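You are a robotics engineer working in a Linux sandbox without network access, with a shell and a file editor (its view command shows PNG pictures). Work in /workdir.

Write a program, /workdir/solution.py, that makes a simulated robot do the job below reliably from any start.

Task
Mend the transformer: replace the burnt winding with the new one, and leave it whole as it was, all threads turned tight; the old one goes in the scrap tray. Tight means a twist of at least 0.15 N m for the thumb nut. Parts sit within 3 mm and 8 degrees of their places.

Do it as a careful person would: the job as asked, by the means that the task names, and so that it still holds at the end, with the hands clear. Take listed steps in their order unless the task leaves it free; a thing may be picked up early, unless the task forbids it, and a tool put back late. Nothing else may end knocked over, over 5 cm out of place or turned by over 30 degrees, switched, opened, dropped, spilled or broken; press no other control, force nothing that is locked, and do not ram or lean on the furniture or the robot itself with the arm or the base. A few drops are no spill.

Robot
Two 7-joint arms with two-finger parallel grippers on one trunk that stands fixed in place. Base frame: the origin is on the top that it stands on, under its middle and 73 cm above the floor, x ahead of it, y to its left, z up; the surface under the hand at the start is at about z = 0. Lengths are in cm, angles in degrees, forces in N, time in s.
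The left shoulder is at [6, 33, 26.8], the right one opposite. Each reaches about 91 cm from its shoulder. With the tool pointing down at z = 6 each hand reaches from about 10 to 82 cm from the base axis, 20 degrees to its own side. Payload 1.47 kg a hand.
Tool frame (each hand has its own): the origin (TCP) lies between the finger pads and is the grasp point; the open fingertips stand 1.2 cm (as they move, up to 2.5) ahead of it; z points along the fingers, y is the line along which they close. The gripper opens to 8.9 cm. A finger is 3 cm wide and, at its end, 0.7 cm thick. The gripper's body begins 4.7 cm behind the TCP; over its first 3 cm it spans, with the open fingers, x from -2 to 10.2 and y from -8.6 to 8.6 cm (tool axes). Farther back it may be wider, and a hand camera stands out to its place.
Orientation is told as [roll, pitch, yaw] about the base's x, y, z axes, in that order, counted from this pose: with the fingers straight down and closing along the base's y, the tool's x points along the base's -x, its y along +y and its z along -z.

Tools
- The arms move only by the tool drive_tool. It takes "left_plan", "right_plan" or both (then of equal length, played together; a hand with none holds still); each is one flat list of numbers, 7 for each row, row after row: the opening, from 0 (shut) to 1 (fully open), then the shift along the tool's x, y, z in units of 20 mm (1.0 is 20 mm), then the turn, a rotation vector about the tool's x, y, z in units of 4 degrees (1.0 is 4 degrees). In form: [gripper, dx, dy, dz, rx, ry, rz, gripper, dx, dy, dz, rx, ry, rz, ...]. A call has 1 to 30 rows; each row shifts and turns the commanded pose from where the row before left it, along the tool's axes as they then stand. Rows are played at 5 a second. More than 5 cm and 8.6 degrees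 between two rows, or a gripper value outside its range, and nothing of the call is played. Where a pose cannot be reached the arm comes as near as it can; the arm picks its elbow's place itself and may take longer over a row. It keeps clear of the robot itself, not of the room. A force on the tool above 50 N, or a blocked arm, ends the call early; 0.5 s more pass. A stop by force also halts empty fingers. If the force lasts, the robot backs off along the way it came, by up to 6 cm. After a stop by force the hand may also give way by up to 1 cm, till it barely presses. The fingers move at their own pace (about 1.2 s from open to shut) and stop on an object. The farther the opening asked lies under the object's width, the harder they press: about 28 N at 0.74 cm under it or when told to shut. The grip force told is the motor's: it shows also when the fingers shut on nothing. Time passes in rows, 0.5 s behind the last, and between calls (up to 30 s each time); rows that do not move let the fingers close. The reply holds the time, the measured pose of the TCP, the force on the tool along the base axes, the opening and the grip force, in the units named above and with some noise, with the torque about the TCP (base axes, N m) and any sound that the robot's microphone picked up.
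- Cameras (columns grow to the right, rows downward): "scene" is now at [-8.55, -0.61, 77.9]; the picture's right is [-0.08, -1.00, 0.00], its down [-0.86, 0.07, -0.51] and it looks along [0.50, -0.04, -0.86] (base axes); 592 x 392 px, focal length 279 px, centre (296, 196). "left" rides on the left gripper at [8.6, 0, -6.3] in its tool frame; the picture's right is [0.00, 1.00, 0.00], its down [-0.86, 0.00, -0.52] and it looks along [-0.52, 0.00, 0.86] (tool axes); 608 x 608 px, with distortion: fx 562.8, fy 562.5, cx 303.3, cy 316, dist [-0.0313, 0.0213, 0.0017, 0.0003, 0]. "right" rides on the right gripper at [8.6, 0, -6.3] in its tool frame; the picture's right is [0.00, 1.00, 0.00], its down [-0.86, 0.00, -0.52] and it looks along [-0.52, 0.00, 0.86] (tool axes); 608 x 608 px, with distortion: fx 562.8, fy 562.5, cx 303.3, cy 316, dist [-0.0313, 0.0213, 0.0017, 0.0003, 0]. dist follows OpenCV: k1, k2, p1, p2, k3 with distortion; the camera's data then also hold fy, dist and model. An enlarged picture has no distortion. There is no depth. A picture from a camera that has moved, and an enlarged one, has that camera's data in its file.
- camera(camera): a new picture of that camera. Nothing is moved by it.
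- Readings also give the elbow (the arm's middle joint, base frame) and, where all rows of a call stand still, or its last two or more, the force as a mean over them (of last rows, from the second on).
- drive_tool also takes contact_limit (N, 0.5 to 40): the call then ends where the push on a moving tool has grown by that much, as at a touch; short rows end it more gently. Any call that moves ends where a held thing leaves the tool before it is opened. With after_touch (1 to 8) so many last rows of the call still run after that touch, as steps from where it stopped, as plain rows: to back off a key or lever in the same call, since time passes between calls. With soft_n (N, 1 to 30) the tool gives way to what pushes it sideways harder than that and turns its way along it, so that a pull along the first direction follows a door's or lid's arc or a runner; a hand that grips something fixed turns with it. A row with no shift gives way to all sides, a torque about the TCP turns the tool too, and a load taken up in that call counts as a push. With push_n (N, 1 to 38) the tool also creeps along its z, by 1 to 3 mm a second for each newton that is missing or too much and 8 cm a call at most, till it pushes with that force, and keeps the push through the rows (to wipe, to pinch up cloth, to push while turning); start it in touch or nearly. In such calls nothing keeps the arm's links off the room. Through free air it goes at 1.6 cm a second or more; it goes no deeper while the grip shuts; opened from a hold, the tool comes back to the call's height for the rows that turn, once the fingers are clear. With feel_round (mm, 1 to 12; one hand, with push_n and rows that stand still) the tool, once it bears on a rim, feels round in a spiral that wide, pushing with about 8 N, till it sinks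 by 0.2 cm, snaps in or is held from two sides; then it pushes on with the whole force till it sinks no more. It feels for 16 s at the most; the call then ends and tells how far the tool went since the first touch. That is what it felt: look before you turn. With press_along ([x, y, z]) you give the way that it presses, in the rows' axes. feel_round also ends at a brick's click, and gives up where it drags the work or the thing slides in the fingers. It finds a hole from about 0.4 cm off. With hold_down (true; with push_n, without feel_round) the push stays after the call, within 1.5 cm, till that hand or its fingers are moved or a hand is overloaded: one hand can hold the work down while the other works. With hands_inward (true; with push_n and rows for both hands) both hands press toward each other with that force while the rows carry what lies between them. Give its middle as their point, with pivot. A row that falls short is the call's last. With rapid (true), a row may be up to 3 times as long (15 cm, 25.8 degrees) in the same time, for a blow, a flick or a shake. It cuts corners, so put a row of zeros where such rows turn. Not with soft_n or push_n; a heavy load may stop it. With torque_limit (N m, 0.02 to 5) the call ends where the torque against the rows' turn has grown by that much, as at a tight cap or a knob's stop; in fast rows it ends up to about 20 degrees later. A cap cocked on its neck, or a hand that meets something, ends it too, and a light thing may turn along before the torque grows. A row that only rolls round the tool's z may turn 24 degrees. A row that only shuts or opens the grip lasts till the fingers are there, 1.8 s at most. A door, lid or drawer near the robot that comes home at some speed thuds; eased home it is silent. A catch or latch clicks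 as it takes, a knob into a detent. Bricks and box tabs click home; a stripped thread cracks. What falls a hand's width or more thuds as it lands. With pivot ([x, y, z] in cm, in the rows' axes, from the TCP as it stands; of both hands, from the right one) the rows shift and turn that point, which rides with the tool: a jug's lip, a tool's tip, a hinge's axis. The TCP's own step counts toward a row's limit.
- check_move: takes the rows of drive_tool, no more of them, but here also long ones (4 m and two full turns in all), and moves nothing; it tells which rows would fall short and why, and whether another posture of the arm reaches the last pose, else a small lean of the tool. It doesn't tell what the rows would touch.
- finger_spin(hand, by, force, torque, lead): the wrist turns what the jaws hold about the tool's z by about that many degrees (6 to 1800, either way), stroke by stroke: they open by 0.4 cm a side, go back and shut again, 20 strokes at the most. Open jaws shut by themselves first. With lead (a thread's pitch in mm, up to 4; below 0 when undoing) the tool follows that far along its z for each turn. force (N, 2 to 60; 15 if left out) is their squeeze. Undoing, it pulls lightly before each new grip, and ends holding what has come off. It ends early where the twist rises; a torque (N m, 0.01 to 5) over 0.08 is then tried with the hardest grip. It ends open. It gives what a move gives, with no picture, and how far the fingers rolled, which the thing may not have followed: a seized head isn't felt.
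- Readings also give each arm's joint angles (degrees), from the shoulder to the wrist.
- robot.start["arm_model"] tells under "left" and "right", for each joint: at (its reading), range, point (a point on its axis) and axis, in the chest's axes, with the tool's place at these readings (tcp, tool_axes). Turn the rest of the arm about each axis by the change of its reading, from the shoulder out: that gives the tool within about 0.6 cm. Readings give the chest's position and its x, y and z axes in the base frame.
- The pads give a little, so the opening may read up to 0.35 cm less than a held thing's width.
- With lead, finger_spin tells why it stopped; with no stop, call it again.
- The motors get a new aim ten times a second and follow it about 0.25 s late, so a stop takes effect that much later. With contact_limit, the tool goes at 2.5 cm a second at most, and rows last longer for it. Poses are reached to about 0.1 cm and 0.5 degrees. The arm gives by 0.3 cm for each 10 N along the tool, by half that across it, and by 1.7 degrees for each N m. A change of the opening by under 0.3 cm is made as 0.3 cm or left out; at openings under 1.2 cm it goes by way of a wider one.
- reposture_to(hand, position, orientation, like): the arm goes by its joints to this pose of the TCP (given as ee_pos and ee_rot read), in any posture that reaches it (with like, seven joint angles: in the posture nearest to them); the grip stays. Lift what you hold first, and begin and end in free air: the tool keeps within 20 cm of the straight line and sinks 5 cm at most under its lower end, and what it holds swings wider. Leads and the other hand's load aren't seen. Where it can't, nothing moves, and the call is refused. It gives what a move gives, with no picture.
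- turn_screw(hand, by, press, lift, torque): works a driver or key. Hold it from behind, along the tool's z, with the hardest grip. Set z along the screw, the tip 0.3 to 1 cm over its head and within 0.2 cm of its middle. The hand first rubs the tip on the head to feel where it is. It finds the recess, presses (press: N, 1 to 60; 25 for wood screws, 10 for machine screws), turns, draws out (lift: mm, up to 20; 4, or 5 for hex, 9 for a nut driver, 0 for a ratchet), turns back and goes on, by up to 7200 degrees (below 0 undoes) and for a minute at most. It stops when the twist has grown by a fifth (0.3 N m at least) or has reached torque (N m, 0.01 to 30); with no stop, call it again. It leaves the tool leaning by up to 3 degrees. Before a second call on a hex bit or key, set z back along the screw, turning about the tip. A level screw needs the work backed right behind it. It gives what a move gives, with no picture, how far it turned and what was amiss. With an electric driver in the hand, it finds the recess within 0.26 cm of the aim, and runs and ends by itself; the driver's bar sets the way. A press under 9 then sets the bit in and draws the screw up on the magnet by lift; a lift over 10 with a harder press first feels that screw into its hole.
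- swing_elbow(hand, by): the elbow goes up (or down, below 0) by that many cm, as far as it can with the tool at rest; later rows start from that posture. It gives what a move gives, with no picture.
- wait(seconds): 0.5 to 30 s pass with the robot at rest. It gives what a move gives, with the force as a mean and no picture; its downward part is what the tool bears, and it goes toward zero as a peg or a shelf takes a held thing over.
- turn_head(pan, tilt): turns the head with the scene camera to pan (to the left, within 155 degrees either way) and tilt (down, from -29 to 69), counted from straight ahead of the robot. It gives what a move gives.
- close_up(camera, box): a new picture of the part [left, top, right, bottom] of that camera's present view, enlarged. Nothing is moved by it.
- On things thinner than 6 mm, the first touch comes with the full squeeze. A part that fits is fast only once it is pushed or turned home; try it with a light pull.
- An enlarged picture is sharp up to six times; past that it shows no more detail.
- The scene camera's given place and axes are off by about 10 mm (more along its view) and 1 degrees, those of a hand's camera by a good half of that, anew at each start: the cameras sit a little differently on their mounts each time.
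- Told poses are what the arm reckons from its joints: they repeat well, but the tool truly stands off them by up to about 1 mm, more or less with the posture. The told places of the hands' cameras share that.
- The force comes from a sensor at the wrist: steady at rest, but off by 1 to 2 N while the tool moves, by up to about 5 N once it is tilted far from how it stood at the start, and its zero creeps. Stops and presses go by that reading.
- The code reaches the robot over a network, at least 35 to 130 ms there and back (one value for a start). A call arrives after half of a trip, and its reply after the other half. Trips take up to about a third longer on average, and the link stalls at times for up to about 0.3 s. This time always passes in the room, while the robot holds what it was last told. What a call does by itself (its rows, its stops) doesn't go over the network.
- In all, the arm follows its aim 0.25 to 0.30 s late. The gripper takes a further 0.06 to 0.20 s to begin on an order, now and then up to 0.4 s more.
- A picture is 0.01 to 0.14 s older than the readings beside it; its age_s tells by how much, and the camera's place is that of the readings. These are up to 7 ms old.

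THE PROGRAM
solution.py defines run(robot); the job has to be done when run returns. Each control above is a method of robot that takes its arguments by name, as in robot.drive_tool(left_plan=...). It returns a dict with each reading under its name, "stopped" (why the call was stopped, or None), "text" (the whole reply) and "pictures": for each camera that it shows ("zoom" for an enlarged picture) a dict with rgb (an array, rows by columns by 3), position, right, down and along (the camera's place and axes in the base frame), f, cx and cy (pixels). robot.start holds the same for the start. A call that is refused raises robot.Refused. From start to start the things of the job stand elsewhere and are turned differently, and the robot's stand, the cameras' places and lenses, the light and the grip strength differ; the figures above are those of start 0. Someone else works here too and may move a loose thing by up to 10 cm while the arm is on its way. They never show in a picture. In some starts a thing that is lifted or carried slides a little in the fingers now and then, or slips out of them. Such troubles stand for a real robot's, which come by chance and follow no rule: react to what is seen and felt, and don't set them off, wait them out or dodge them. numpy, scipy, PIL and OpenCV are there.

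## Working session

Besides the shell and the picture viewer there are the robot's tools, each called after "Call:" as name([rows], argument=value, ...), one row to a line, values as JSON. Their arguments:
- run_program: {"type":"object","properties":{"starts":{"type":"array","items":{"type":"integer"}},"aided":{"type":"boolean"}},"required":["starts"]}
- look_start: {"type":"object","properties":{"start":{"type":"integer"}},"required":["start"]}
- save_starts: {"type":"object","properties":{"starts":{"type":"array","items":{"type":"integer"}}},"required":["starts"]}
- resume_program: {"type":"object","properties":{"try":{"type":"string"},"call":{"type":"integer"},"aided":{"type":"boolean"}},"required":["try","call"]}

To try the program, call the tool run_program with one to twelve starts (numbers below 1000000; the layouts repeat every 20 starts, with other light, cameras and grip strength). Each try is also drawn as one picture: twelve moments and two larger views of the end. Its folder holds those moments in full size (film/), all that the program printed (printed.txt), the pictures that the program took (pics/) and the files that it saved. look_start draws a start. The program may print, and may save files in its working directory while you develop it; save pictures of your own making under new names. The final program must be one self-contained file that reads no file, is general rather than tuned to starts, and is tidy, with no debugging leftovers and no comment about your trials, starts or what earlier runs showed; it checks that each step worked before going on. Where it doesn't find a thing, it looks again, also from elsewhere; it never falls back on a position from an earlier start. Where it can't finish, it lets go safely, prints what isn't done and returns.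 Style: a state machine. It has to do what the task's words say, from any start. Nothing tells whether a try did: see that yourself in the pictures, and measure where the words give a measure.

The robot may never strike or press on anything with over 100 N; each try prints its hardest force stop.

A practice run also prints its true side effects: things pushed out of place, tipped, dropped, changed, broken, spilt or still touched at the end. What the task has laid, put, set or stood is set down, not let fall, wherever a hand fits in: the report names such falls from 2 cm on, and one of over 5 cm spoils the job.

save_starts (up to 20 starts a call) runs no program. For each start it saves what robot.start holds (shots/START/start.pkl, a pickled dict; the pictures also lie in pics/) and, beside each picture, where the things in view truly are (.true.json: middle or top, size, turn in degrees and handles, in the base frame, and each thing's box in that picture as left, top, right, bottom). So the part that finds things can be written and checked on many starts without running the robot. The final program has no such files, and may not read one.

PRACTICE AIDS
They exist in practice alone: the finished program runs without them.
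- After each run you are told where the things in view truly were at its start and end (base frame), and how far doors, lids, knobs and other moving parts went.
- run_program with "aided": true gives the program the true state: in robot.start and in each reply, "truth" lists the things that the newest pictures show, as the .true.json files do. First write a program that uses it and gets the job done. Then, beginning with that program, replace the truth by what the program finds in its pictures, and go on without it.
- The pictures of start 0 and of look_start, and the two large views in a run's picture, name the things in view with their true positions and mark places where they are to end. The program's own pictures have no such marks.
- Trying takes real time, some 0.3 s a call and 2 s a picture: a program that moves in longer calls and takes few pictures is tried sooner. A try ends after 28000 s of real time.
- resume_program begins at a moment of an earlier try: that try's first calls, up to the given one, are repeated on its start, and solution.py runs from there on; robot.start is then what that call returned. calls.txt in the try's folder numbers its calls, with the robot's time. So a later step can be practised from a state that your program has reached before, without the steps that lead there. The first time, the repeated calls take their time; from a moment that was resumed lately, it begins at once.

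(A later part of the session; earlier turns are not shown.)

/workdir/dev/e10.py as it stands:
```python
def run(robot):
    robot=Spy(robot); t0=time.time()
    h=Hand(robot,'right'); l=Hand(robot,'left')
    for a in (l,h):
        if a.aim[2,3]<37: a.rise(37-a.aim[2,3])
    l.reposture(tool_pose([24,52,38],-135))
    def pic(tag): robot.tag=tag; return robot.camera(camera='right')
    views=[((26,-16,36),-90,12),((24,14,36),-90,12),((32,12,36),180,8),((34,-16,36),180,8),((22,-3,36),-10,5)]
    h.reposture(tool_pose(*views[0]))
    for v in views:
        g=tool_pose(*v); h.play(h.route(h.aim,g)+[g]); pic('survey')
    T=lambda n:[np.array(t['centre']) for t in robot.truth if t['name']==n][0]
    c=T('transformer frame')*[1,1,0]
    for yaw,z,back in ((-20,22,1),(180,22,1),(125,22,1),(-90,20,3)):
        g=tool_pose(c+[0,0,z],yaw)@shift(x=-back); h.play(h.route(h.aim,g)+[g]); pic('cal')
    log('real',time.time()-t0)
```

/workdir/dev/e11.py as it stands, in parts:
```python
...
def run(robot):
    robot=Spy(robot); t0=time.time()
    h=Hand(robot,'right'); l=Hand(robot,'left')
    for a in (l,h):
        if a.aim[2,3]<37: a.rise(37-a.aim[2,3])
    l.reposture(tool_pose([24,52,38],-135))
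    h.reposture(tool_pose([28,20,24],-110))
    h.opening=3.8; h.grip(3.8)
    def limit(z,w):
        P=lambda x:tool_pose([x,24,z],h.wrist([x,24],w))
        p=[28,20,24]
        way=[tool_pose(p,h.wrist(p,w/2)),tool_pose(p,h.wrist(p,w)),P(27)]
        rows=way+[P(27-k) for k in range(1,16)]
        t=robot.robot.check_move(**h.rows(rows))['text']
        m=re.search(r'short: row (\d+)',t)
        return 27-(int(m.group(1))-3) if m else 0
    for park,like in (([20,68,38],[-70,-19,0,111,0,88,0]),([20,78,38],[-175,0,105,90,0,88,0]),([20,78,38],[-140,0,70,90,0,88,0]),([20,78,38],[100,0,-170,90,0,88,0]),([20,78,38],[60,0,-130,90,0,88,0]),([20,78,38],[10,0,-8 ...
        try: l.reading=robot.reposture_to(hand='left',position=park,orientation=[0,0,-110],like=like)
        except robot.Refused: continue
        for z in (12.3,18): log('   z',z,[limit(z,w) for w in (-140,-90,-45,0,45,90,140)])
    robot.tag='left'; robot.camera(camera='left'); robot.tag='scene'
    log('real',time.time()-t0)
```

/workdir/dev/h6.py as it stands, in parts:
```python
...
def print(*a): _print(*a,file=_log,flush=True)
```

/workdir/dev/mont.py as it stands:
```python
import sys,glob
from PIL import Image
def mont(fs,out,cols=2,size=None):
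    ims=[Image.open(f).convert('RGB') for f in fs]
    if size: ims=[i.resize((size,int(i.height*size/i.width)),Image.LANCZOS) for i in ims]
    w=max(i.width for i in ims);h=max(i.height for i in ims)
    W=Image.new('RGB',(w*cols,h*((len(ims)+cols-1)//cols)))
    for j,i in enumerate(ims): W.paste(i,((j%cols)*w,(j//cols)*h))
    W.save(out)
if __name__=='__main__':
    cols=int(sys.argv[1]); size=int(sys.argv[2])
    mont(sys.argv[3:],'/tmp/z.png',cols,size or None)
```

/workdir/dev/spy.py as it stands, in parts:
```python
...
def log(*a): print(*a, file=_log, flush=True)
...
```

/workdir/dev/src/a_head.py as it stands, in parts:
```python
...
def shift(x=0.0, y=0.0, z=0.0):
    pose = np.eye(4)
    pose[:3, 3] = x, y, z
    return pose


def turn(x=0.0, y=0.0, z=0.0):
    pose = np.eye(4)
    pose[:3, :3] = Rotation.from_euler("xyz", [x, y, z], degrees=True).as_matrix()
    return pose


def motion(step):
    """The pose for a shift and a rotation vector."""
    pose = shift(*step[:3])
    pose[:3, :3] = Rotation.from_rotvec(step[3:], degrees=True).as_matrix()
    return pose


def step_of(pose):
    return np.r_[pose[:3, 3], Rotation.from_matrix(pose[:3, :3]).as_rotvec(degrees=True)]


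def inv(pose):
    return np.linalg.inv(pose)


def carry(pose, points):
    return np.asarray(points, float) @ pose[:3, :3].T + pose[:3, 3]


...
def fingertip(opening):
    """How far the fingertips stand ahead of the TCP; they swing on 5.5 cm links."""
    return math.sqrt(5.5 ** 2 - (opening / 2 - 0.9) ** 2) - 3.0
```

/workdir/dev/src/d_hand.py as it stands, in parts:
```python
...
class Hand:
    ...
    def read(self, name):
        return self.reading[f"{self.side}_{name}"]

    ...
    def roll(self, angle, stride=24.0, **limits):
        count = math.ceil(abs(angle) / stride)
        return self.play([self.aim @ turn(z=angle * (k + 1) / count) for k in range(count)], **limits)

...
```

Call:
run_program(starts=[14], aided=true)

```text
start 14: the program ran to its end; ended at 39 s after 111 calls; force stops 0; side effects: none; picture: runs/021_start14/film.png
truly, at the start (base frame, cm): copper coil middle [20.8, 20.2, 5.1], turned -90.0 degrees; new winding middle [6.5, 11.6, 1.7], turned 142.0 degrees; red insulating collar middle [20.8, 15.8, 6.3], turned -90.0 degrees; upper ferrite core middle [20.8, 18.0, 6.8], turned -90.0 degrees; clamp bar middle [20.8, 18.0, 9.1], turned -90.0 degrees; thumb nut middle [20.8, 24.0, 10.3], turned -90.0 degrees; thumb nut middle [20.8, 12.0, 10.3], turned -90.0 degrees; burnt winding middle [20.8, 15.8, 5.1], turned -90.0 degrees; scrap top [19.2, -15.8, 0.4], turned -97.0 degrees; leaflet middle [46.8, 17.7, 13.3], turned -83.0 degrees; transformer frame middle [20.8, 18.0, 5.3], turned -90.0 degrees
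truly, at the end (base frame, cm): copper coil middle [20.8, 20.2, 5.1], turned -90.0 degrees; new winding middle [6.5, 11.6, 1.7], turned 142.0 degrees; red insulating collar middle [20.8, 15.8, 6.3], turned -90.0 degrees; upper ferrite core middle [20.8, 18.0, 6.8], turned -90.0 degrees; clamp bar middle [20.8, 18.0, 9.1], turned -90.0 degrees; thumb nut middle [20.8, 24.0, 10.3], turned -90.0 degrees; thumb nut middle [20.8, 12.0, 10.3], turned -90.0 degrees; burnt winding middle [20.8, 15.8, 5.1], turned -90.0 degrees; scrap top [19.2, -15.8, 0.4], turned -97.0 degrees; transformer frame middle [20.8, 18.0, 5.3], turned -90.0 degrees; leaflet middle [46.8, 17.7, 13.3], turned -83.0 degrees; scrap tray middle [19.2, -15.8, 1.3], turned -97.0 degrees
```

```bash
cd /workdir; for r in $(ls -d runs/* | tail -1); do sed 's/{hand.*} //' $r/log.txt | cut -c1-200 | grep -v camera; done
```

```text
1 D {left: 3} t=1.2 p=[40.85,49.31,37.01] r=[0.1,0.0,0.0] F=[-0.3,0.0,0.1] M=[0.0,-0.04,0.0] w=8.89 g=0.1 J=[-68,-22,34,111,12,88,143] 
2 D {right: 1} t=2.1 p=[46.09,4.32,36.96] r=[0.0,0.0,0.0] F=[-0.1,0.2,0.6] M=[-0.03,0.0,0.0] w=8.89 g=0.0 J=[37,16,8,74,-2,91,-136] 
3 reposture_to t=5.5 p=[24.02,52.01,37.96] r=[0.0,-0.2,-135.0] F=[-0.1,0.2,-0.1] M=[-0.03,-0.02,-0.01] w=8.89 g=0.1 J=[-27,-42,-12,126,-8,95,9] 
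4 reposture_to t=8.9 p=[27.99,20.01,24.02] r=[-0.1,-0.1,-110.1] F=[0.1,0.1,0.3] M=[-0.02,0.03,0.0] w=8.89 g=0.0 J=[66,20,2,89,-1,71,-2] 
5 D {right: 1} t=10.9 p=[28.0,20.01,24.0] r=[-0.1,-0.1,-110.1] F=[0.2,0.1,0.3] M=[-0.01,0.03,0.0] w=3.74 g=0.1 J=[66,20,2,89,-1,71,-2] 
6 reposture_to t=12.7 p=[19.96,68.06,38.01] r=[0.1,0.2,-110.0] F=[-0.2,0.0,-0.1] M=[0.0,-0.02,0.0] w=8.89 g=0.0 J=[-69,-19,1,111,0,88,1] 
   z 12.3 [21, 27, 22, 22, 22, 22, 22]
   z 18 [22, 27, 24, 22, 22, 23, 22]
7 reposture_to t=16.4 p=[19.98,78.06,38.03] r=[0.2,0.1,-110.1] F=[-0.1,0.3,0.1] M=[-0.04,-0.02,0.0] w=8.89 g=0.0 J=[-167,4,97,92,-4,88,0] 
   z 12.3 [15, 19, 19, 14, 15, 13, 14]
   z 18 [15, 21, 19, 15, 15, 15, 15]
8 reposture_to t=19.0 p=[19.93,78.03,38.0] r=[0.2,0.0,-110.1] F=[-0.2,0.0,0.3] M=[0.0,-0.01,0.0] w=8.89 g=0.2 J=[-149,-2,74,92,2,88,-4] 
   z 12.3 [15, 20, 19, 13, 15, 13, 14]
   z 18 [14, 21, 19, 14, 14, 15, 15]
9 reposture_to t=25.5 p=[20.01,78.04,37.91] r=[0.3,0.0,-110.0] F=[0.0,0.3,-0.2] M=[-0.04,0.0,0.0] w=8.89 g=0.0 J=[-104,0,32,92,0,88,-3] 
   z 12.3 [15, 20, 19, 16, 15, 15, 15]
   z 18 [16, 22, 24, 18, 18, 16, 16]
10 reposture_to t=30.4 p=[20.05,78.03,37.95] r=[-0.2,-0.2,-110.0] F=[0.0,0.0,-0.2] M=[0.0,0.0,0.01] w=8.89 g=0.0 J=[-104,0,32,92,0,88,-3] 
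   z 12.3 [15, 20, 19, 16, 15, 15, 15]
   z 18 [16, 22, 24, 18, 18, 16, 16]
11 reposture_to t=34.4 p=[19.94,77.97,37.97] r=[-0.1,-0.2,-109.7] F=[-0.5,0.2,0.1] M=[-0.02,-0.06,0.0] w=8.89 g=0.0 J=[1,-1,-73,92,-1,88,-2] 
   z 12.3 [15, 18, 19, 15, 15, 15, 15]
   z 18 [16, 21, 19, 16, 15, 16, 15]
12 reposture_to t=38.2 p=[6.03,88.04,38.03] r=[0.0,0.0,-110.0] F=[-0.3,0.0,0.2] M=[0.01,-0.05,0.0] w=8.89 g=0.0 J=[-91,17,2,70,0,93,-20] 
   z 12.3 [17, 19, 22, 16, 19, 17, 19]
   z 18 [20, 27, 25, 18, 20, 18, 20]
real 46.44056558609009
```

```bash
cd /workdir; python3 dev/mont.py 5 400 shots/{0,1,2,3,4,5,6,7,8,9,10,11,12,13,14,15,16,17,18}/pics/*scene.png runs/021_start14/pics/*left.png
```

```text
(no output)
```

View /tmp/z.png

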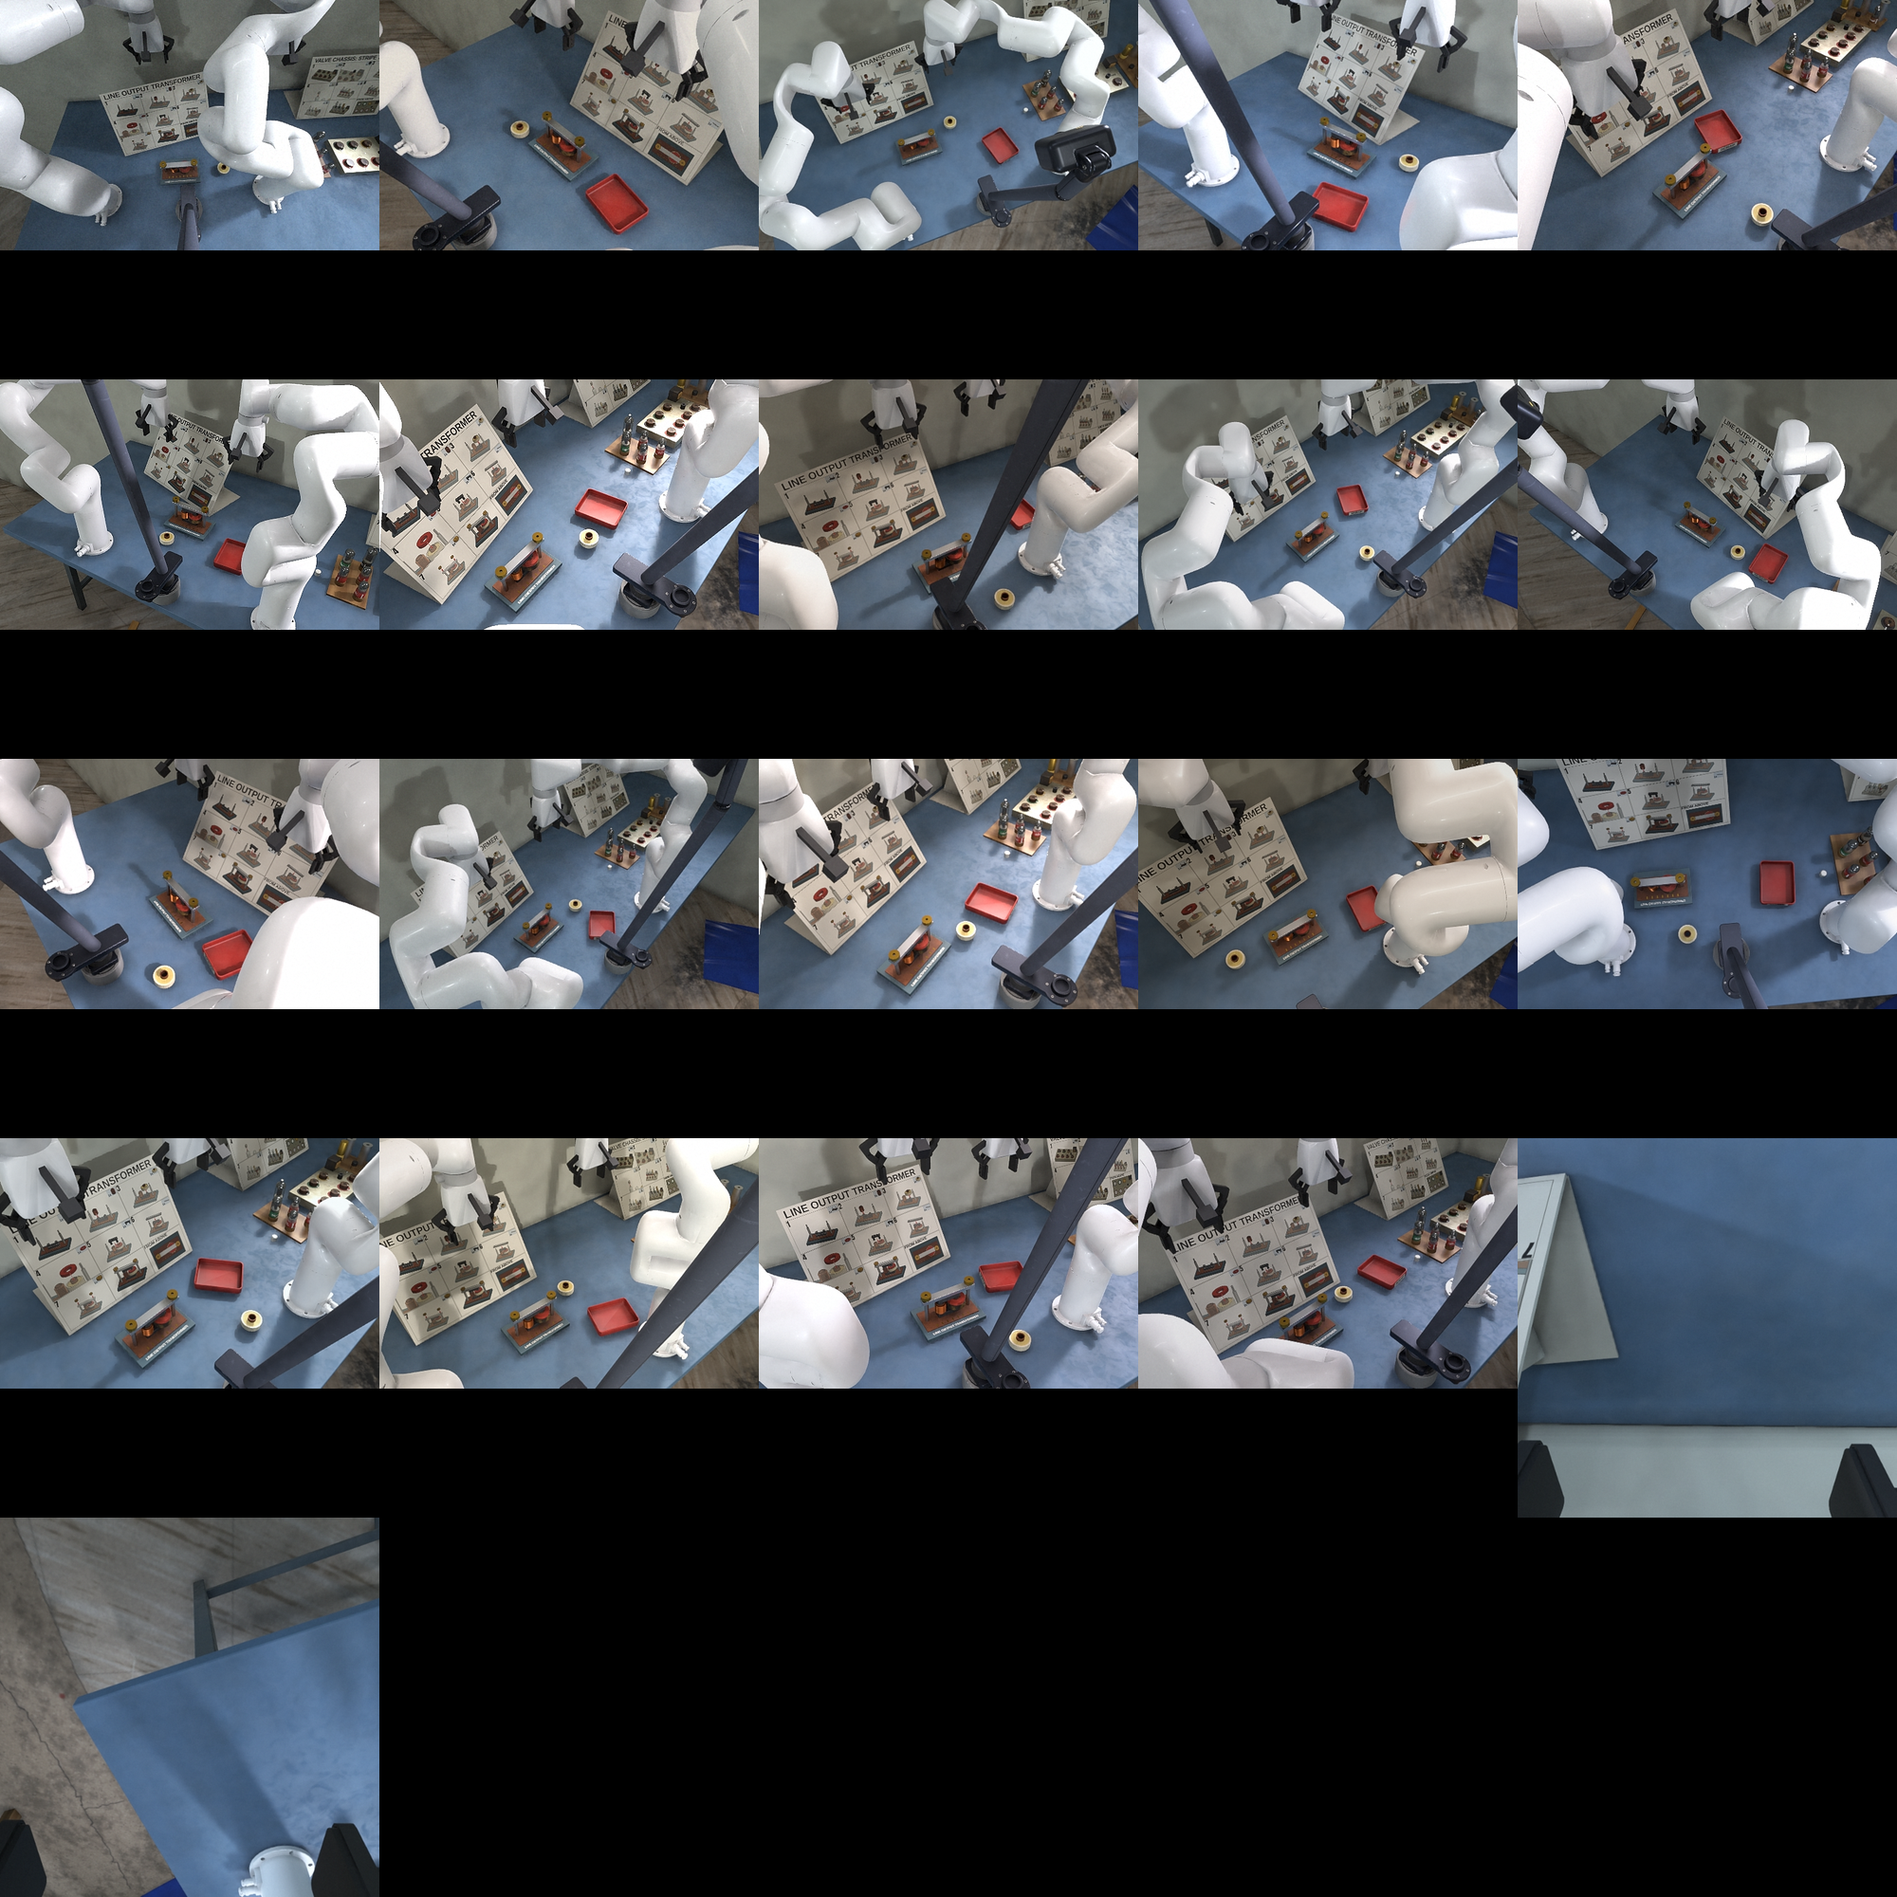

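```bash
cd /workdir
cat > dev/src/b_shapes.py <<'E'
# ---------------------------------------------------------------- shapes

def disc(radius, x=0.0, y=0.0, corners=32, phase=0.0):
    angles = np.radians(phase + 360 * np.arange(corners) / corners)
    return np.c_[x + radius * np.cos(angles), y + radius * np.sin(angles)]


def oblong(length, width, x=0.0, y=0.0, radius=0.0):
    corners = np.array([[1, 1], [-1, 1], [-1, -1], [1, -1]]) * [length / 2 - radius, width / 2 - radius]
    if not radius:
        return corners + [x, y]
    return np.vstack([disc(radius, x + cx, y + cy, 16, 90 * k)[:5] for k, (cx, cy) in enumerate(corners)])


def along_outline(outline, spacing):
    """Evenly spaced points on an outline, with its direction there."""
    sides = np.roll(outline, -1, 0) - outline
    lengths = np.linalg.norm(sides, axis=1)
    ends = np.cumsum(lengths)
    count = max(16, round(ends[-1] / spacing))
    places = (np.arange(count) + 0.5) * ends[-1] / count
    side = np.searchsorted(ends, places)
    directions = sides[side] / lengths[side, None]
    return outline[side] + directions * (places - ends[side] + lengths[side])[:, None], directions


def bounding_lines(outline):
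    sides = np.roll(outline, -1, 0) - outline
    normals = np.c_[sides[:, 1], -sides[:, 0]] / np.linalg.norm(sides, axis=1)[:, None]
    return normals, np.sum(normals * outline, 1)


def passage(normals, offsets, origin, rays):
    """Where each ray enters and leaves a convex region, in shares of its length."""
    rates = rays @ normals.T
    rates[np.abs(rates) < 1e-9] = 1e-9
    shares = (offsets - normals @ origin) / rates
    return np.where(rates < 0, shares, -np.inf).max(1), np.where(rates > 0, shares, np.inf).min(1)


class Prism:
    """A convex outline drawn up from low to high, less its holes."""

    def __init__(self, outline, low, high, colour, holes=(), weight=1.0):
        self.outline, self.low, self.high = outline, low, high
        self.colour, self.holes, self.weight = colour, holes, weight
        self.walls = bounding_lines(outline)
        self.hole_walls = [bounding_lines(hole) for hole in holes]
        rims = [along_outline(line, 0.2) for line in (outline, *holes)]
        self.rim = np.vstack([np.c_[p, np.full(len(p), z)] for p, _ in rims for z in (high, low)])
        self.rim_direction = np.vstack([np.c_[d, np.zeros(len(d))] for _, d in rims for _ in (0, 1)])
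        self.corners = np.vstack([np.c_[outline, np.full(len(outline), z)] for z in (low, high)])

    def edges(self, eye):
        """Points and directions of the rims and of the upright edges that show from eye."""
        normals, offsets = self.walls
        facing = normals @ eye[:2] > offsets
        shown = facing != np.roll(facing, 1) if len(facing) > 6 else facing | np.roll(facing, 1)
        heights = np.arange(self.low + 0.1, self.high, 0.2)
        upright = np.array([[*corner, z] for corner in self.outline[shown] for z in heights]).reshape(-1, 3)
        return np.vstack([self.rim, upright]), np.vstack([self.rim_direction, np.tile([0, 0, 1], (len(upright), 1))])

    def hit(self, eye, rays, margin):
        """The share of each ray at which it meets the prism (grown by margin), or infinity."""
        slab = np.array([[1.0], [-1.0]]), np.array([self.high, -self.low]) + margin
        enter, leave = passage(*slab, eye[2:], rays[:, 2:])
        side_in, side_out = passage(self.walls[0], self.walls[1] + margin, eye[:2], rays[:, :2])
        enter, leave = np.maximum(enter, side_in), np.minimum(leave, side_out)
        for normals, offsets in self.hole_walls:
            hole_in, hole_out = passage(normals, offsets - margin, eye[:2], rays[:, :2])
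            enter = np.where((hole_in <= enter) & (enter < hole_out), hole_out, enter)
        return np.where((enter < leave) & (leave > 0), enter, np.inf)

    def covers(self, points, margin=0.0):
        """Which points lie within the outline, seen along the prism's axis."""
        inside = (points[:, :2] @ self.walls[0].T < self.walls[1] + margin).all(1)
        for normals, offsets in self.hole_walls:
            inside &= (points[:, :2] @ normals.T > offsets - margin).any(1)
        return inside


def winding_shape(colour):
    return [Prism(disc(2.6), 0.0, 2.5, colour, [disc(2.2)]),
            Prism(disc(2.2), 0.1, 2.3, colour, [disc(1.0)], weight=0.0),
            Prism(disc(1.0), 0.0, 3.4, "brown", [disc(0.82)])]


STUD, LEG = 6.0, 2.2
SHAPES = {
    "frame": [Prism(oblong(17.0, 11.0), 0.0, 1.2, "teal"),
              Prism(oblong(14.4, 7.4), 1.2, 1.6, "brown"),
              Prism(oblong(6.2, 1.8), 1.6, 3.4, "dark"),
              Prism(disc(0.7, LEG), 3.4, 5.0, "dark"),
              Prism(disc(1.4, -LEG), 3.5, 6.6, "brown", [disc(1.0, -LEG)]),
              Prism(disc(1.0, -LEG), 3.4, 6.8, "brown", [disc(0.82, -LEG)]),
              *[Prism(disc(0.58, x, corners=6), 1.6, 8.5, "silver") for x in (STUD, -STUD)],
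              *[Prism(disc(0.3, x), 8.5, 10.6, "silver") for x in (STUD, -STUD)]],
    "nut": [Prism(disc(1.28), 0.0, 1.4, "brass", [disc(0.3)])],
    "bar": [Prism(oblong(14.4, 2.0), 0.0, 1.0, "silver", [disc(0.38, STUD), disc(0.38, -STUD)])],
    "core": [Prism(oblong(6.2, 1.8), 2.0, 3.6, "dark"),
             *[Prism(disc(0.7, x), 0.0, 2.0, "dark") for x in (LEG, -LEG)]],
    "collar": [Prism(disc(2.4), 0.0, 0.8, "red", [disc(1.1)])],
    "burnt winding": winding_shape("dark"),
    "new winding": winding_shape("cream"),
    "tray": [Prism(oblong(10.0, 13.0, radius=1.0), 0.0, 2.5, "red", [oblong(9.4, 12.4, radius=0.7)]),
             Prism(oblong(9.4, 12.4, radius=0.7), 0.0, 0.4, "red", weight=0.0)],
}


def finger_shape(opening):
    """Both fingers with their links, in the tool's frame."""
    tip = fingertip(opening)
    return [Prism(oblong(3.0, thickness, 0, side * (opening + thickness) / 2), -5.0, tip - back, "dark")
            for side in (1, -1) for thickness, back in ((0.75, 0.0), (1.7, 2.2), (2.8, 4.2))]


@dataclass
class Body:
    shape: list
    pose: np.ndarray


E
cat > dev/src/c_sight.py <<'E'
# ---------------------------------------------------------------- pictures

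DIRECTIONS = 12
FAINT_EDGE = 0.006


def sample(image, pixels):
    grid = np.asarray(pixels, np.float32).reshape(len(pixels), -1, 2)
    values = cv2.remap(image, grid[..., 0], grid[..., 1], cv2.INTER_LINEAR)
    return values.reshape(np.shape(pixels)[:-1] + image.shape[2:])


@dataclass
class Mount:
    """How the hand camera truly sits, relative to its told place."""
    pose: np.ndarray = field(default_factory=lambda: np.eye(4))


class View:
    """A picture from the hand camera, freed of distortion, with the tool's pose at the time."""

    def __init__(self, picture, tool, opening, mount):
        self.lens = np.array([[picture["f"], 0, picture["cx"]],
                              [0, picture.get("fy", picture["f"]), picture["cy"]], [0, 0, 1]])
        rgb = cv2.undistort(np.asarray(picture["rgb"]), self.lens, np.asarray(picture.get("dist", [0.0] * 5)))
        self.rgb = cv2.GaussianBlur(rgb.astype(np.float32) / 255, (0, 0), 0.9)
        self.size = np.array(rgb.shape[1::-1])
        self.told = shift(*picture["position"])
        self.told[:3, :3] = Rotation.from_matrix(np.c_[picture["right"], picture["down"], picture["along"]]).as_matrix()
        self.tool, self.mount, self.slack = tool, mount, Mount()
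        self.fingers = Body(finger_shape(opening), tool)
        tone = np.sqrt(self.rgb + 0.02)
        grey = tone.mean(2, keepdims=True)
        tone = grey + 2.0 * (tone - grey)
        self.slopes = [cv2.Sobel(tone, -1, *order, scale=1 / 8) for order in ((1, 0), (0, 1))]

    @property
    def camera(self):
        return self.told @ self.mount.pose @ self.slack.pose

    def project(self, points):
        local = carry(inv(self.camera), points)
        return local[..., :2] / np.maximum(local[..., 2:], 1e-3) * np.diag(self.lens)[:2] + self.lens[:2, 2]

    def rays(self, pixels):
        flat = (np.asarray(pixels, float) - self.lens[:2, 2]) / np.diag(self.lens)[:2]
        return np.concatenate([flat, np.ones_like(flat[..., :1])], -1) @ self.camera[:3, :3].T

    def at_height(self, pixels, height):
        eye, rays = self.camera[:3, 3], self.rays(pixels)
        return eye + rays * (height - eye[2]) / np.minimum(rays[..., 2:], -0.05)

    def within(self, pixels, border=6):
        return ((pixels > border) & (pixels < self.size - 1 - border)).all(-1)

    def shows(self, points, bodies, margin=-0.02):
        """Which points are in the picture and hidden neither by the bodies nor by the fingers."""
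        shown = self.within(self.project(points))
        for body, grown in [(self.fingers, 0.08)] + [(body, margin) for body in bodies]:
            back = inv(body.pose)
            eye = carry(back, self.camera[:3, 3])
            rays = carry(back, points) - eye
            for prism in body.shape:
                shown[shown] = prism.hit(eye, rays[shown], grown) > 1
        return shown

    def strength(self, pixels, normals):
        """How steeply the colour changes along the normals."""
        across, down = (sample(slope, pixels) for slope in self.slopes)
        nx, ny = normals[..., :1], normals[..., 1:]
        steep = np.linalg.norm(across * nx + down * ny, axis=-1)
        return np.maximum(steep - 0.7 * np.linalg.norm(down * nx - across * ny, axis=-1), 0)


class Trace:
    """The edges of a body that a view should show, and where it does show them."""

    def __init__(self, body, view, others):
        self.body, self.view = body, view
        eye = carry(inv(body.pose), view.camera[:3, 3])
        edges = [(*prism.edges(eye), prism.weight) for prism in body.shape if prism.weight]
        points, directions = (np.vstack([edge[k] for edge in edges]) for k in (0, 1))
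        weights = np.concatenate([np.full(len(edge[0]), edge[2]) for edge in edges])
        shown = view.shows(carry(body.pose, points), [body, *others])
        self.points, self.directions, self.weights = points[shown], directions[shown], weights[shown]

    def __len__(self):
        return len(self.points)

    def pixels(self):
        start = self.view.project(carry(self.body.pose, self.points))
        run = self.view.project(carry(self.body.pose, self.points + 0.01 * self.directions)) - start
        return start, run[:, ::-1] * [1, -1] / np.maximum(np.linalg.norm(run, axis=1), 1e-6)[:, None]

    def search(self, spread):
        """For each point, the distance in pixels to the likeliest edge nearby, and its clearness."""
        pixels, normals = self.pixels()
        steps = np.arange(-math.ceil(2 * spread) - 2, math.ceil(2 * spread) + 3.0)
        line = pixels[:, None] + steps[:, None] * normals[:, None]
        beside = normals[:, None, ::-1] * [1.5, -1.5]
        profile = np.mean([self.view.strength(line + k * beside, normals[:, None]) for k in (-1, 0, 1)], 0)
        before, here, after = profile[:, :-2], profile[:, 1:-1], profile[:, 2:]
        offsets = steps[1:-1] + np.clip(0.5 * (after - before) / (2 * here - before - after + 1e-9), -0.5, 0.5)
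        clear = (here >= before) * (here > after) * here ** 2 / (here ** 2 + FAINT_EDGE ** 2)
        merit = clear * np.exp(-0.5 * (offsets / spread) ** 2)
        best = np.arange(len(merit)), merit.argmax(1)
        return offsets[best], merit[best] * self.weights

    def gradients(self):
        """How the edge points move, in pixels along their normals, with the body and with the camera."""
        _, normals = self.pixels()
        relative = inv(self.view.camera) @ self.body.pose
        local = carry(relative, self.points)
        scaled = normals * self.view.lens[0, 0] / local[:, 2:]
        by_camera = np.c_[scaled, -np.sum(scaled * local[:, :2], 1) / local[:, 2]]
        by_body = by_camera @ relative[:3, :3]
        return (np.c_[by_body, np.radians(np.cross(self.points, by_body))],
                -np.c_[by_camera, np.radians(np.cross(local, by_camera))])

    def support(self):
        return float(self.search(1.5)[1].sum() / self.weights.sum()) if len(self) else 0.0


def adjust(traces, freedom, spreads=(4, 3, 2, 1.5, 1.2, 1.0)):
    """Move bodies and mounts until the traces lie on the pictures' edges.

    freedom lists (body or mount, how far it may plausibly be off in its six directions).
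    """
    traces = [trace for trace in traces if len(trace)]
    slots = {id(item): slice(6 * k, 6 * k + 6) for k, (item, _) in enumerate(freedom)}
    stiffness = 1 / np.maximum(np.concatenate([leeway for _, leeway in freedom]), 1e-5) ** 2
    moved = np.zeros(len(stiffness))
    for spread in spreads:
        matrix, pull = np.diag(stiffness), -stiffness * moved
        for trace in traces:
            offsets, merit = trace.search(spread)
            by_body, by_camera = trace.gradients()
            rates = np.zeros((len(trace), len(moved)))
            for item, part in ((trace.body, by_body), (trace.view.mount, by_camera), (trace.view.slack, by_camera)):
                if id(item) in slots:
                    rates[:, slots[id(item)]] = part
            weighted = rates.T * merit * 0.15
            matrix += weighted @ rates
            pull += weighted @ offsets
        step = np.linalg.solve(matrix, pull)
        moved += step
        for item, _ in freedom:
            item.pose = item.pose @ motion(step[slots[id(item)]])


E
cat > dev/vt.py <<'E'
# dev: vision test helpers
import sys,glob,pickle,os,time
exec(''.join(open(f).read() for f in sorted(glob.glob('/workdir/dev/src/[abc]*.py'))))
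from PIL import Image,ImageDraw
def load(f,mount):
    d=pickle.load(open(f,'rb')); v=View(d['pic'],d['pose'],d['width'],mount); v.d=d; v.name=f; return v
def truth(v,name,k=0):
    c=[t for t in v.d['truth'] if t['name']==name]
    if len(c)>k:
        t=c[k]; return shift(*t['centre'])@turn(z=t['yaw'])@shift(z=-t['size'][2]/2)
SEATS={'burnt winding':(2.2,0,3.4),'collar':(2.2,0,5.9),'core':(0,0,5.0),'bar':(0,0,8.6),'nut':(6,0,9.6),'nut2':(-6,0,9.6),'new winding':(2.2,0,3.4)}
def moved_shape(name,at):
    return [Prism(p.outline+at[:2],p.low+at[2],p.high+at[2],p.colour,[h+at[:2] for h in p.holes],p.weight) for p in SHAPES[name.rstrip('2')]]
def whole(names=('burnt winding','collar','core','bar','nut','nut2')):
    return SHAPES['frame']+[p for n in names for p in moved_shape(n,np.array(SEATS[n]))]
def draw(v,traces,scale=2,box=None,col=True):
    im=cv2.resize((np.clip(v.rgb,0,1)**0.8*255).astype(np.uint8),None,fx=scale,fy=scale,interpolation=cv2.INTER_CUBIC)
    for t in traces:
        if not len(t): continue
        px,_=t.pixels(); off,m=t.search(1.5)
        for p,mm in zip(px,m/t.weights):
            cv2.circle(im,tuple(np.round(((p+0.5)*scale-0.5)*16).astype(int).tolist()),20,(0,255,0) if mm>0.4 else (255,0,255),-1,cv2.LINE_AA,4)
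    if box is not None: im=im[int(box[1]*scale):int(box[3]*scale),int(box[0]*scale):int(box[2]*scale)]
    return im
def show(ims,cols,out='/tmp/z.png'):
    h=max(i.shape[0] for i in ims); w=max(i.shape[1] for i in ims); rows=(len(ims)+cols-1)//cols
    W=np.zeros((rows*h,cols*w,3),np.uint8)
    for k,i in enumerate(ims): W[(k//cols)*h:(k//cols)*h+i.shape[0],(k%cols)*w:(k%cols)*w+i.shape[1]]=i
    Image.fromarray(W).save(out)
np.set_printoptions(precision=3,suppress=True,linewidth=160)
E
cat > /tmp/t1.py <<'E'
exec(open('/workdir/dev/vt.py').read())
m=Mount(); V=[load(f,m) for f in sorted(glob.glob('/workdir/runs/008_start1/v00[1-6]*'))]
P=shift(30.8,3,0)@turn(z=-90)
top=Body([p for n in('bar','nut','nut2') for p in moved_shape(n,np.array(SEATS[n]))],P)
t0=time.time()
for sp in ([25,20,15,10],[8,6,4,3],[3,2,2,1.5,1,1]):
    tr=[Trace(top,v,[]) for v in V]
    adjust(tr,[(m,[.6,.6,.6,.6,.6,.6])]+[(v.slack,[.02]*3+[.03]*3) for v in V],sp)
    print(step_of(m.pose),[round(t.support(),2) for t in tr],time.time()-t0)
for v in V: print(step_of(v.slack.pose))
b=Body(whole(),P)
show([draw(v,[Trace(b,v,[])],1.5) for v in (V[1],V[2],V[3],V[5])],2)
E
python3 /tmp/t1.py
```

```text
[-0.438  0.312  0.911  0.794  0.578 -0.971] [0.82, 0.82, 0.7, 0.81, 0.79, 0.81] 0.16665434837341309
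[-0.517  0.238  0.922  0.503  0.785 -1.012] [0.89, 0.83, 0.87, 0.85, 0.82, 0.83] 0.23956751823425293
[-0.499  0.211  0.915  0.414  0.738 -1.01 ] [0.9, 0.83, 0.87, 0.85, 0.83, 0.83] 0.30377626419067383
[ 0.047  0.004  0.009 -0.     0.037  0.017]
[-0.037 -0.043 -0.02   0.027 -0.03   0.001]
[-0.058  0.012  0.01  -0.005 -0.042 -0.   ]
[ 0.047  0.048  0.027 -0.035  0.041 -0.018]
[ 0.034 -0.016 -0.012  0.017  0.024  0.004]
[-0.035 -0.005 -0.012 -0.001 -0.029 -0.005]
```

View /tmp/z.png

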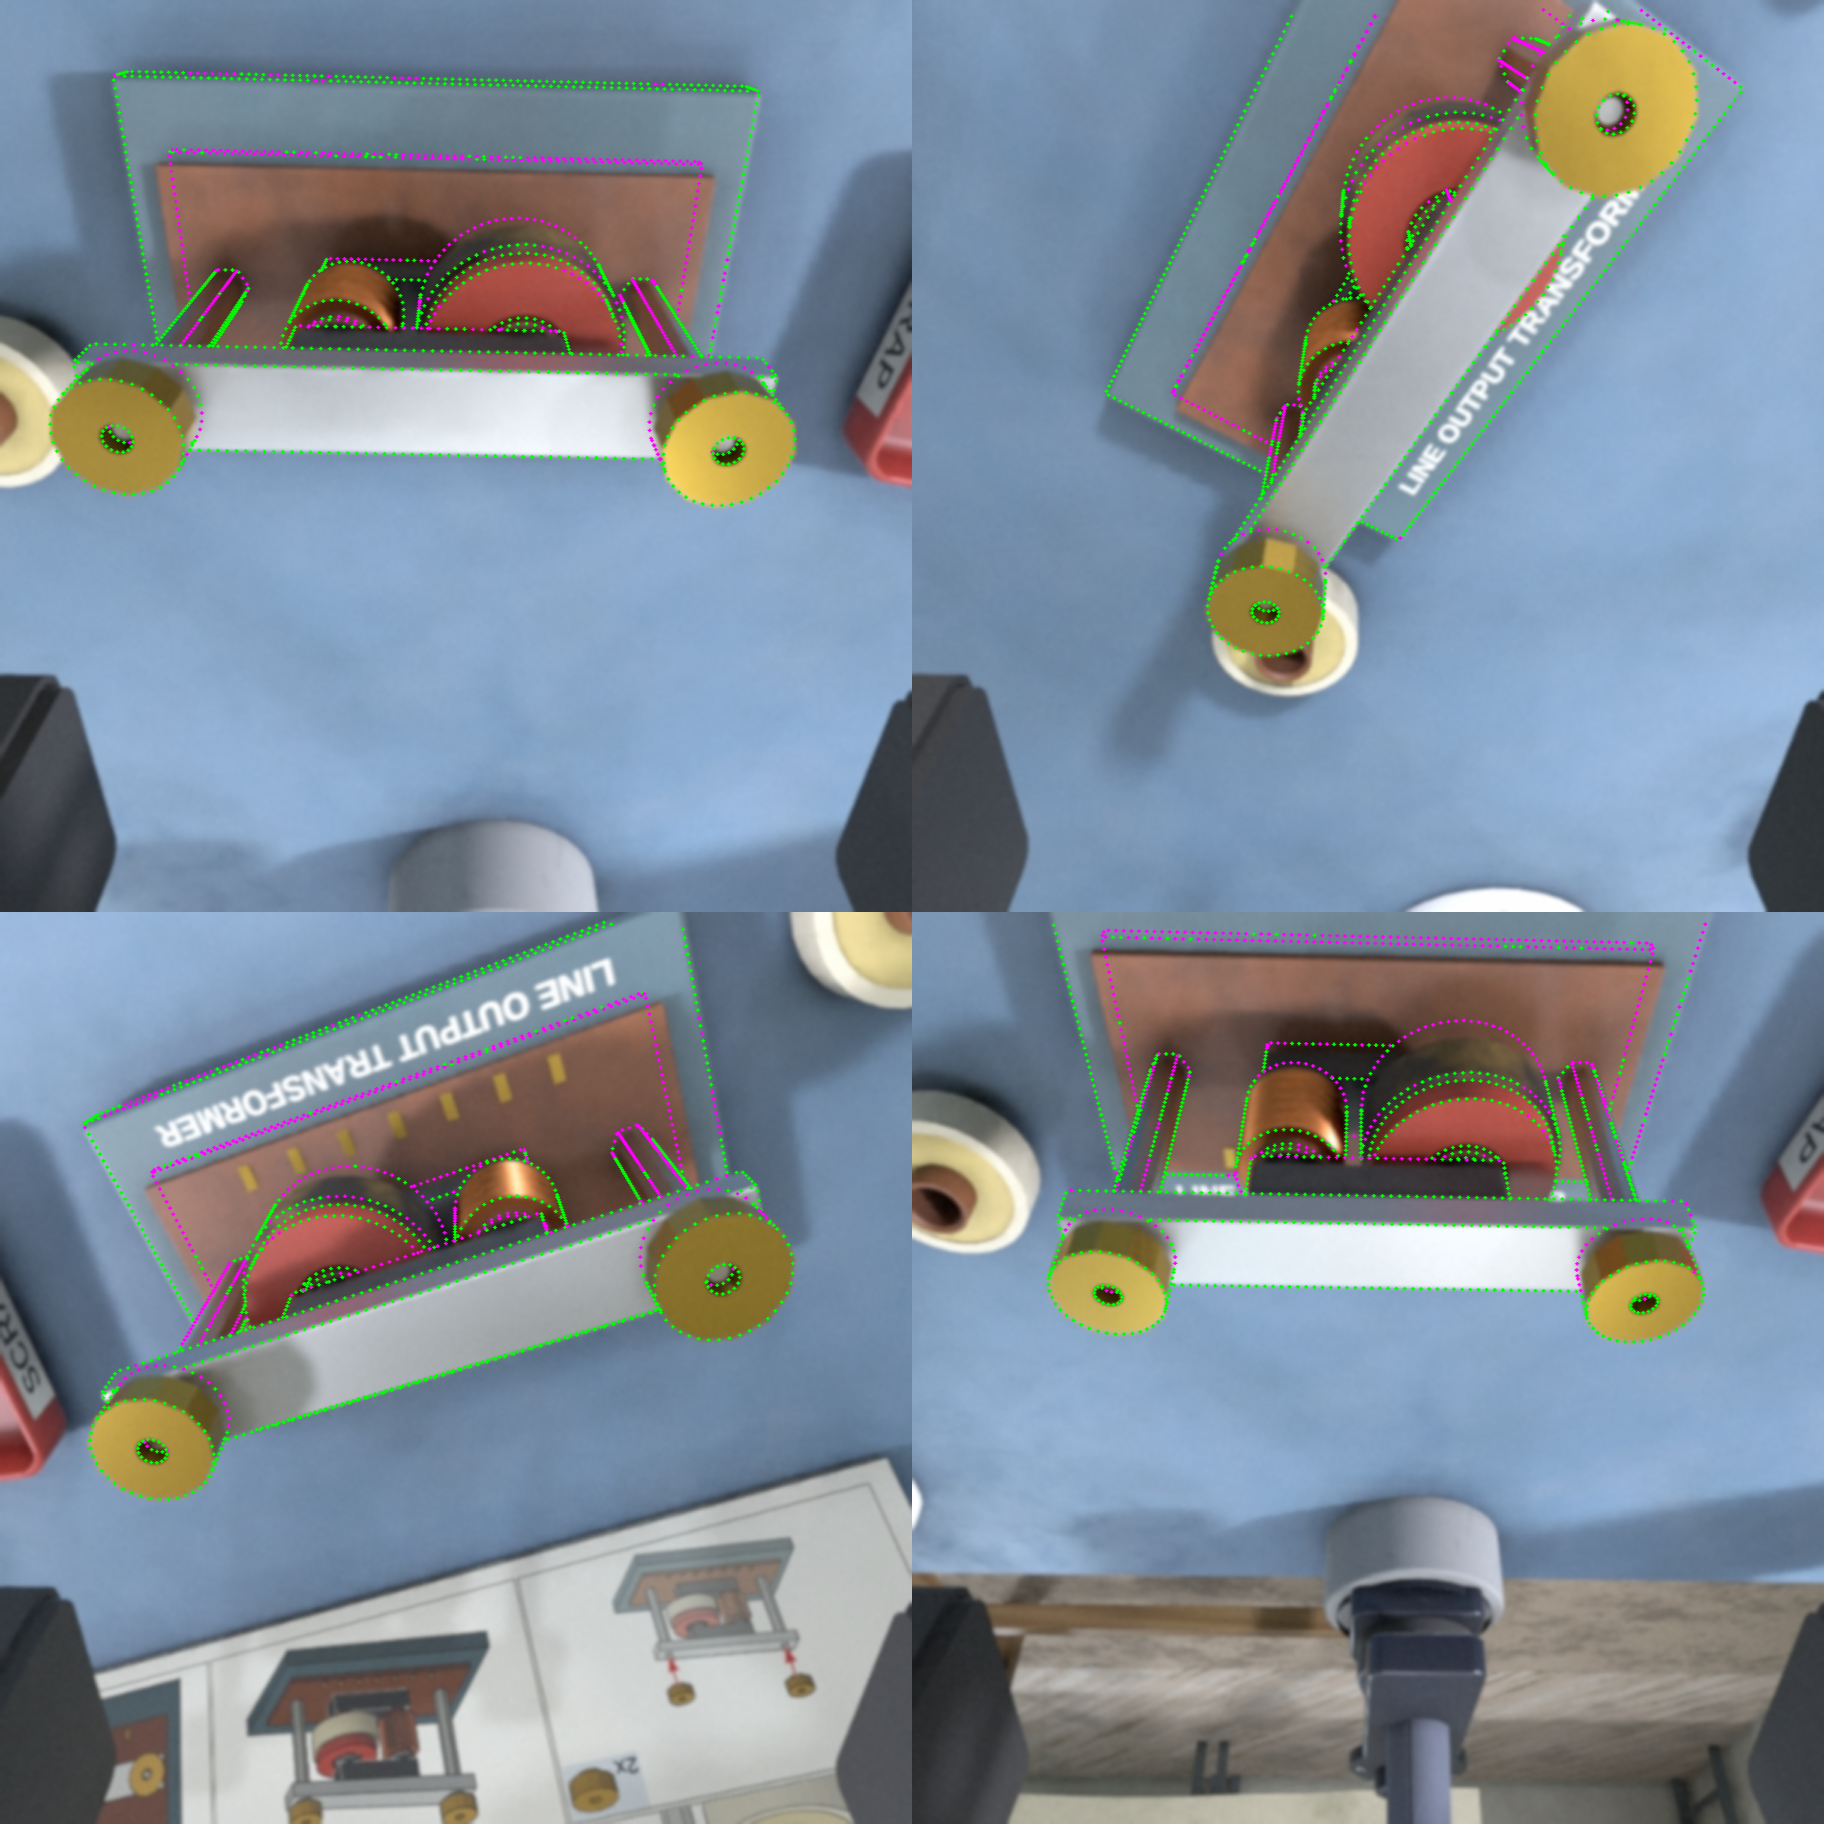

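```bash
cd /workdir; cat > /tmp/t2.py <<'E'
exec(open('/workdir/dev/vt.py').read())
m=Mount(motion(np.array([-0.499,0.211,0.915,0.414,0.738,-1.01])))
F={os.path.basename(f)[:4]:f for f in glob.glob('/workdir/runs/00[89]_start1/v*')}
ims=[]
for k,box in (('v036',(150,200,450,500)),('v038',(150,308,450,608)),('v008',(170,308,470,608)),('v009',(170,308,470,608)),('v035',(130,60,430,360)),('v022',(170,150,470,450)),('v021',(170,20,470,320)),('v027',(170,308,470,608)),('v026',(80,130,380,430))):
    v=load(F[k],m); im=v.d['pic']['rgb'][box[1]:box[3],box[0]:box[2]]
    ims.append(cv2.resize(((im/255)**0.7*255).astype(np.uint8),None,fx=2,fy=2,interpolation=cv2.INTER_CUBIC))
show(ims,3)
E
python3 /tmp/t2.py
```

```text
(no output)
```

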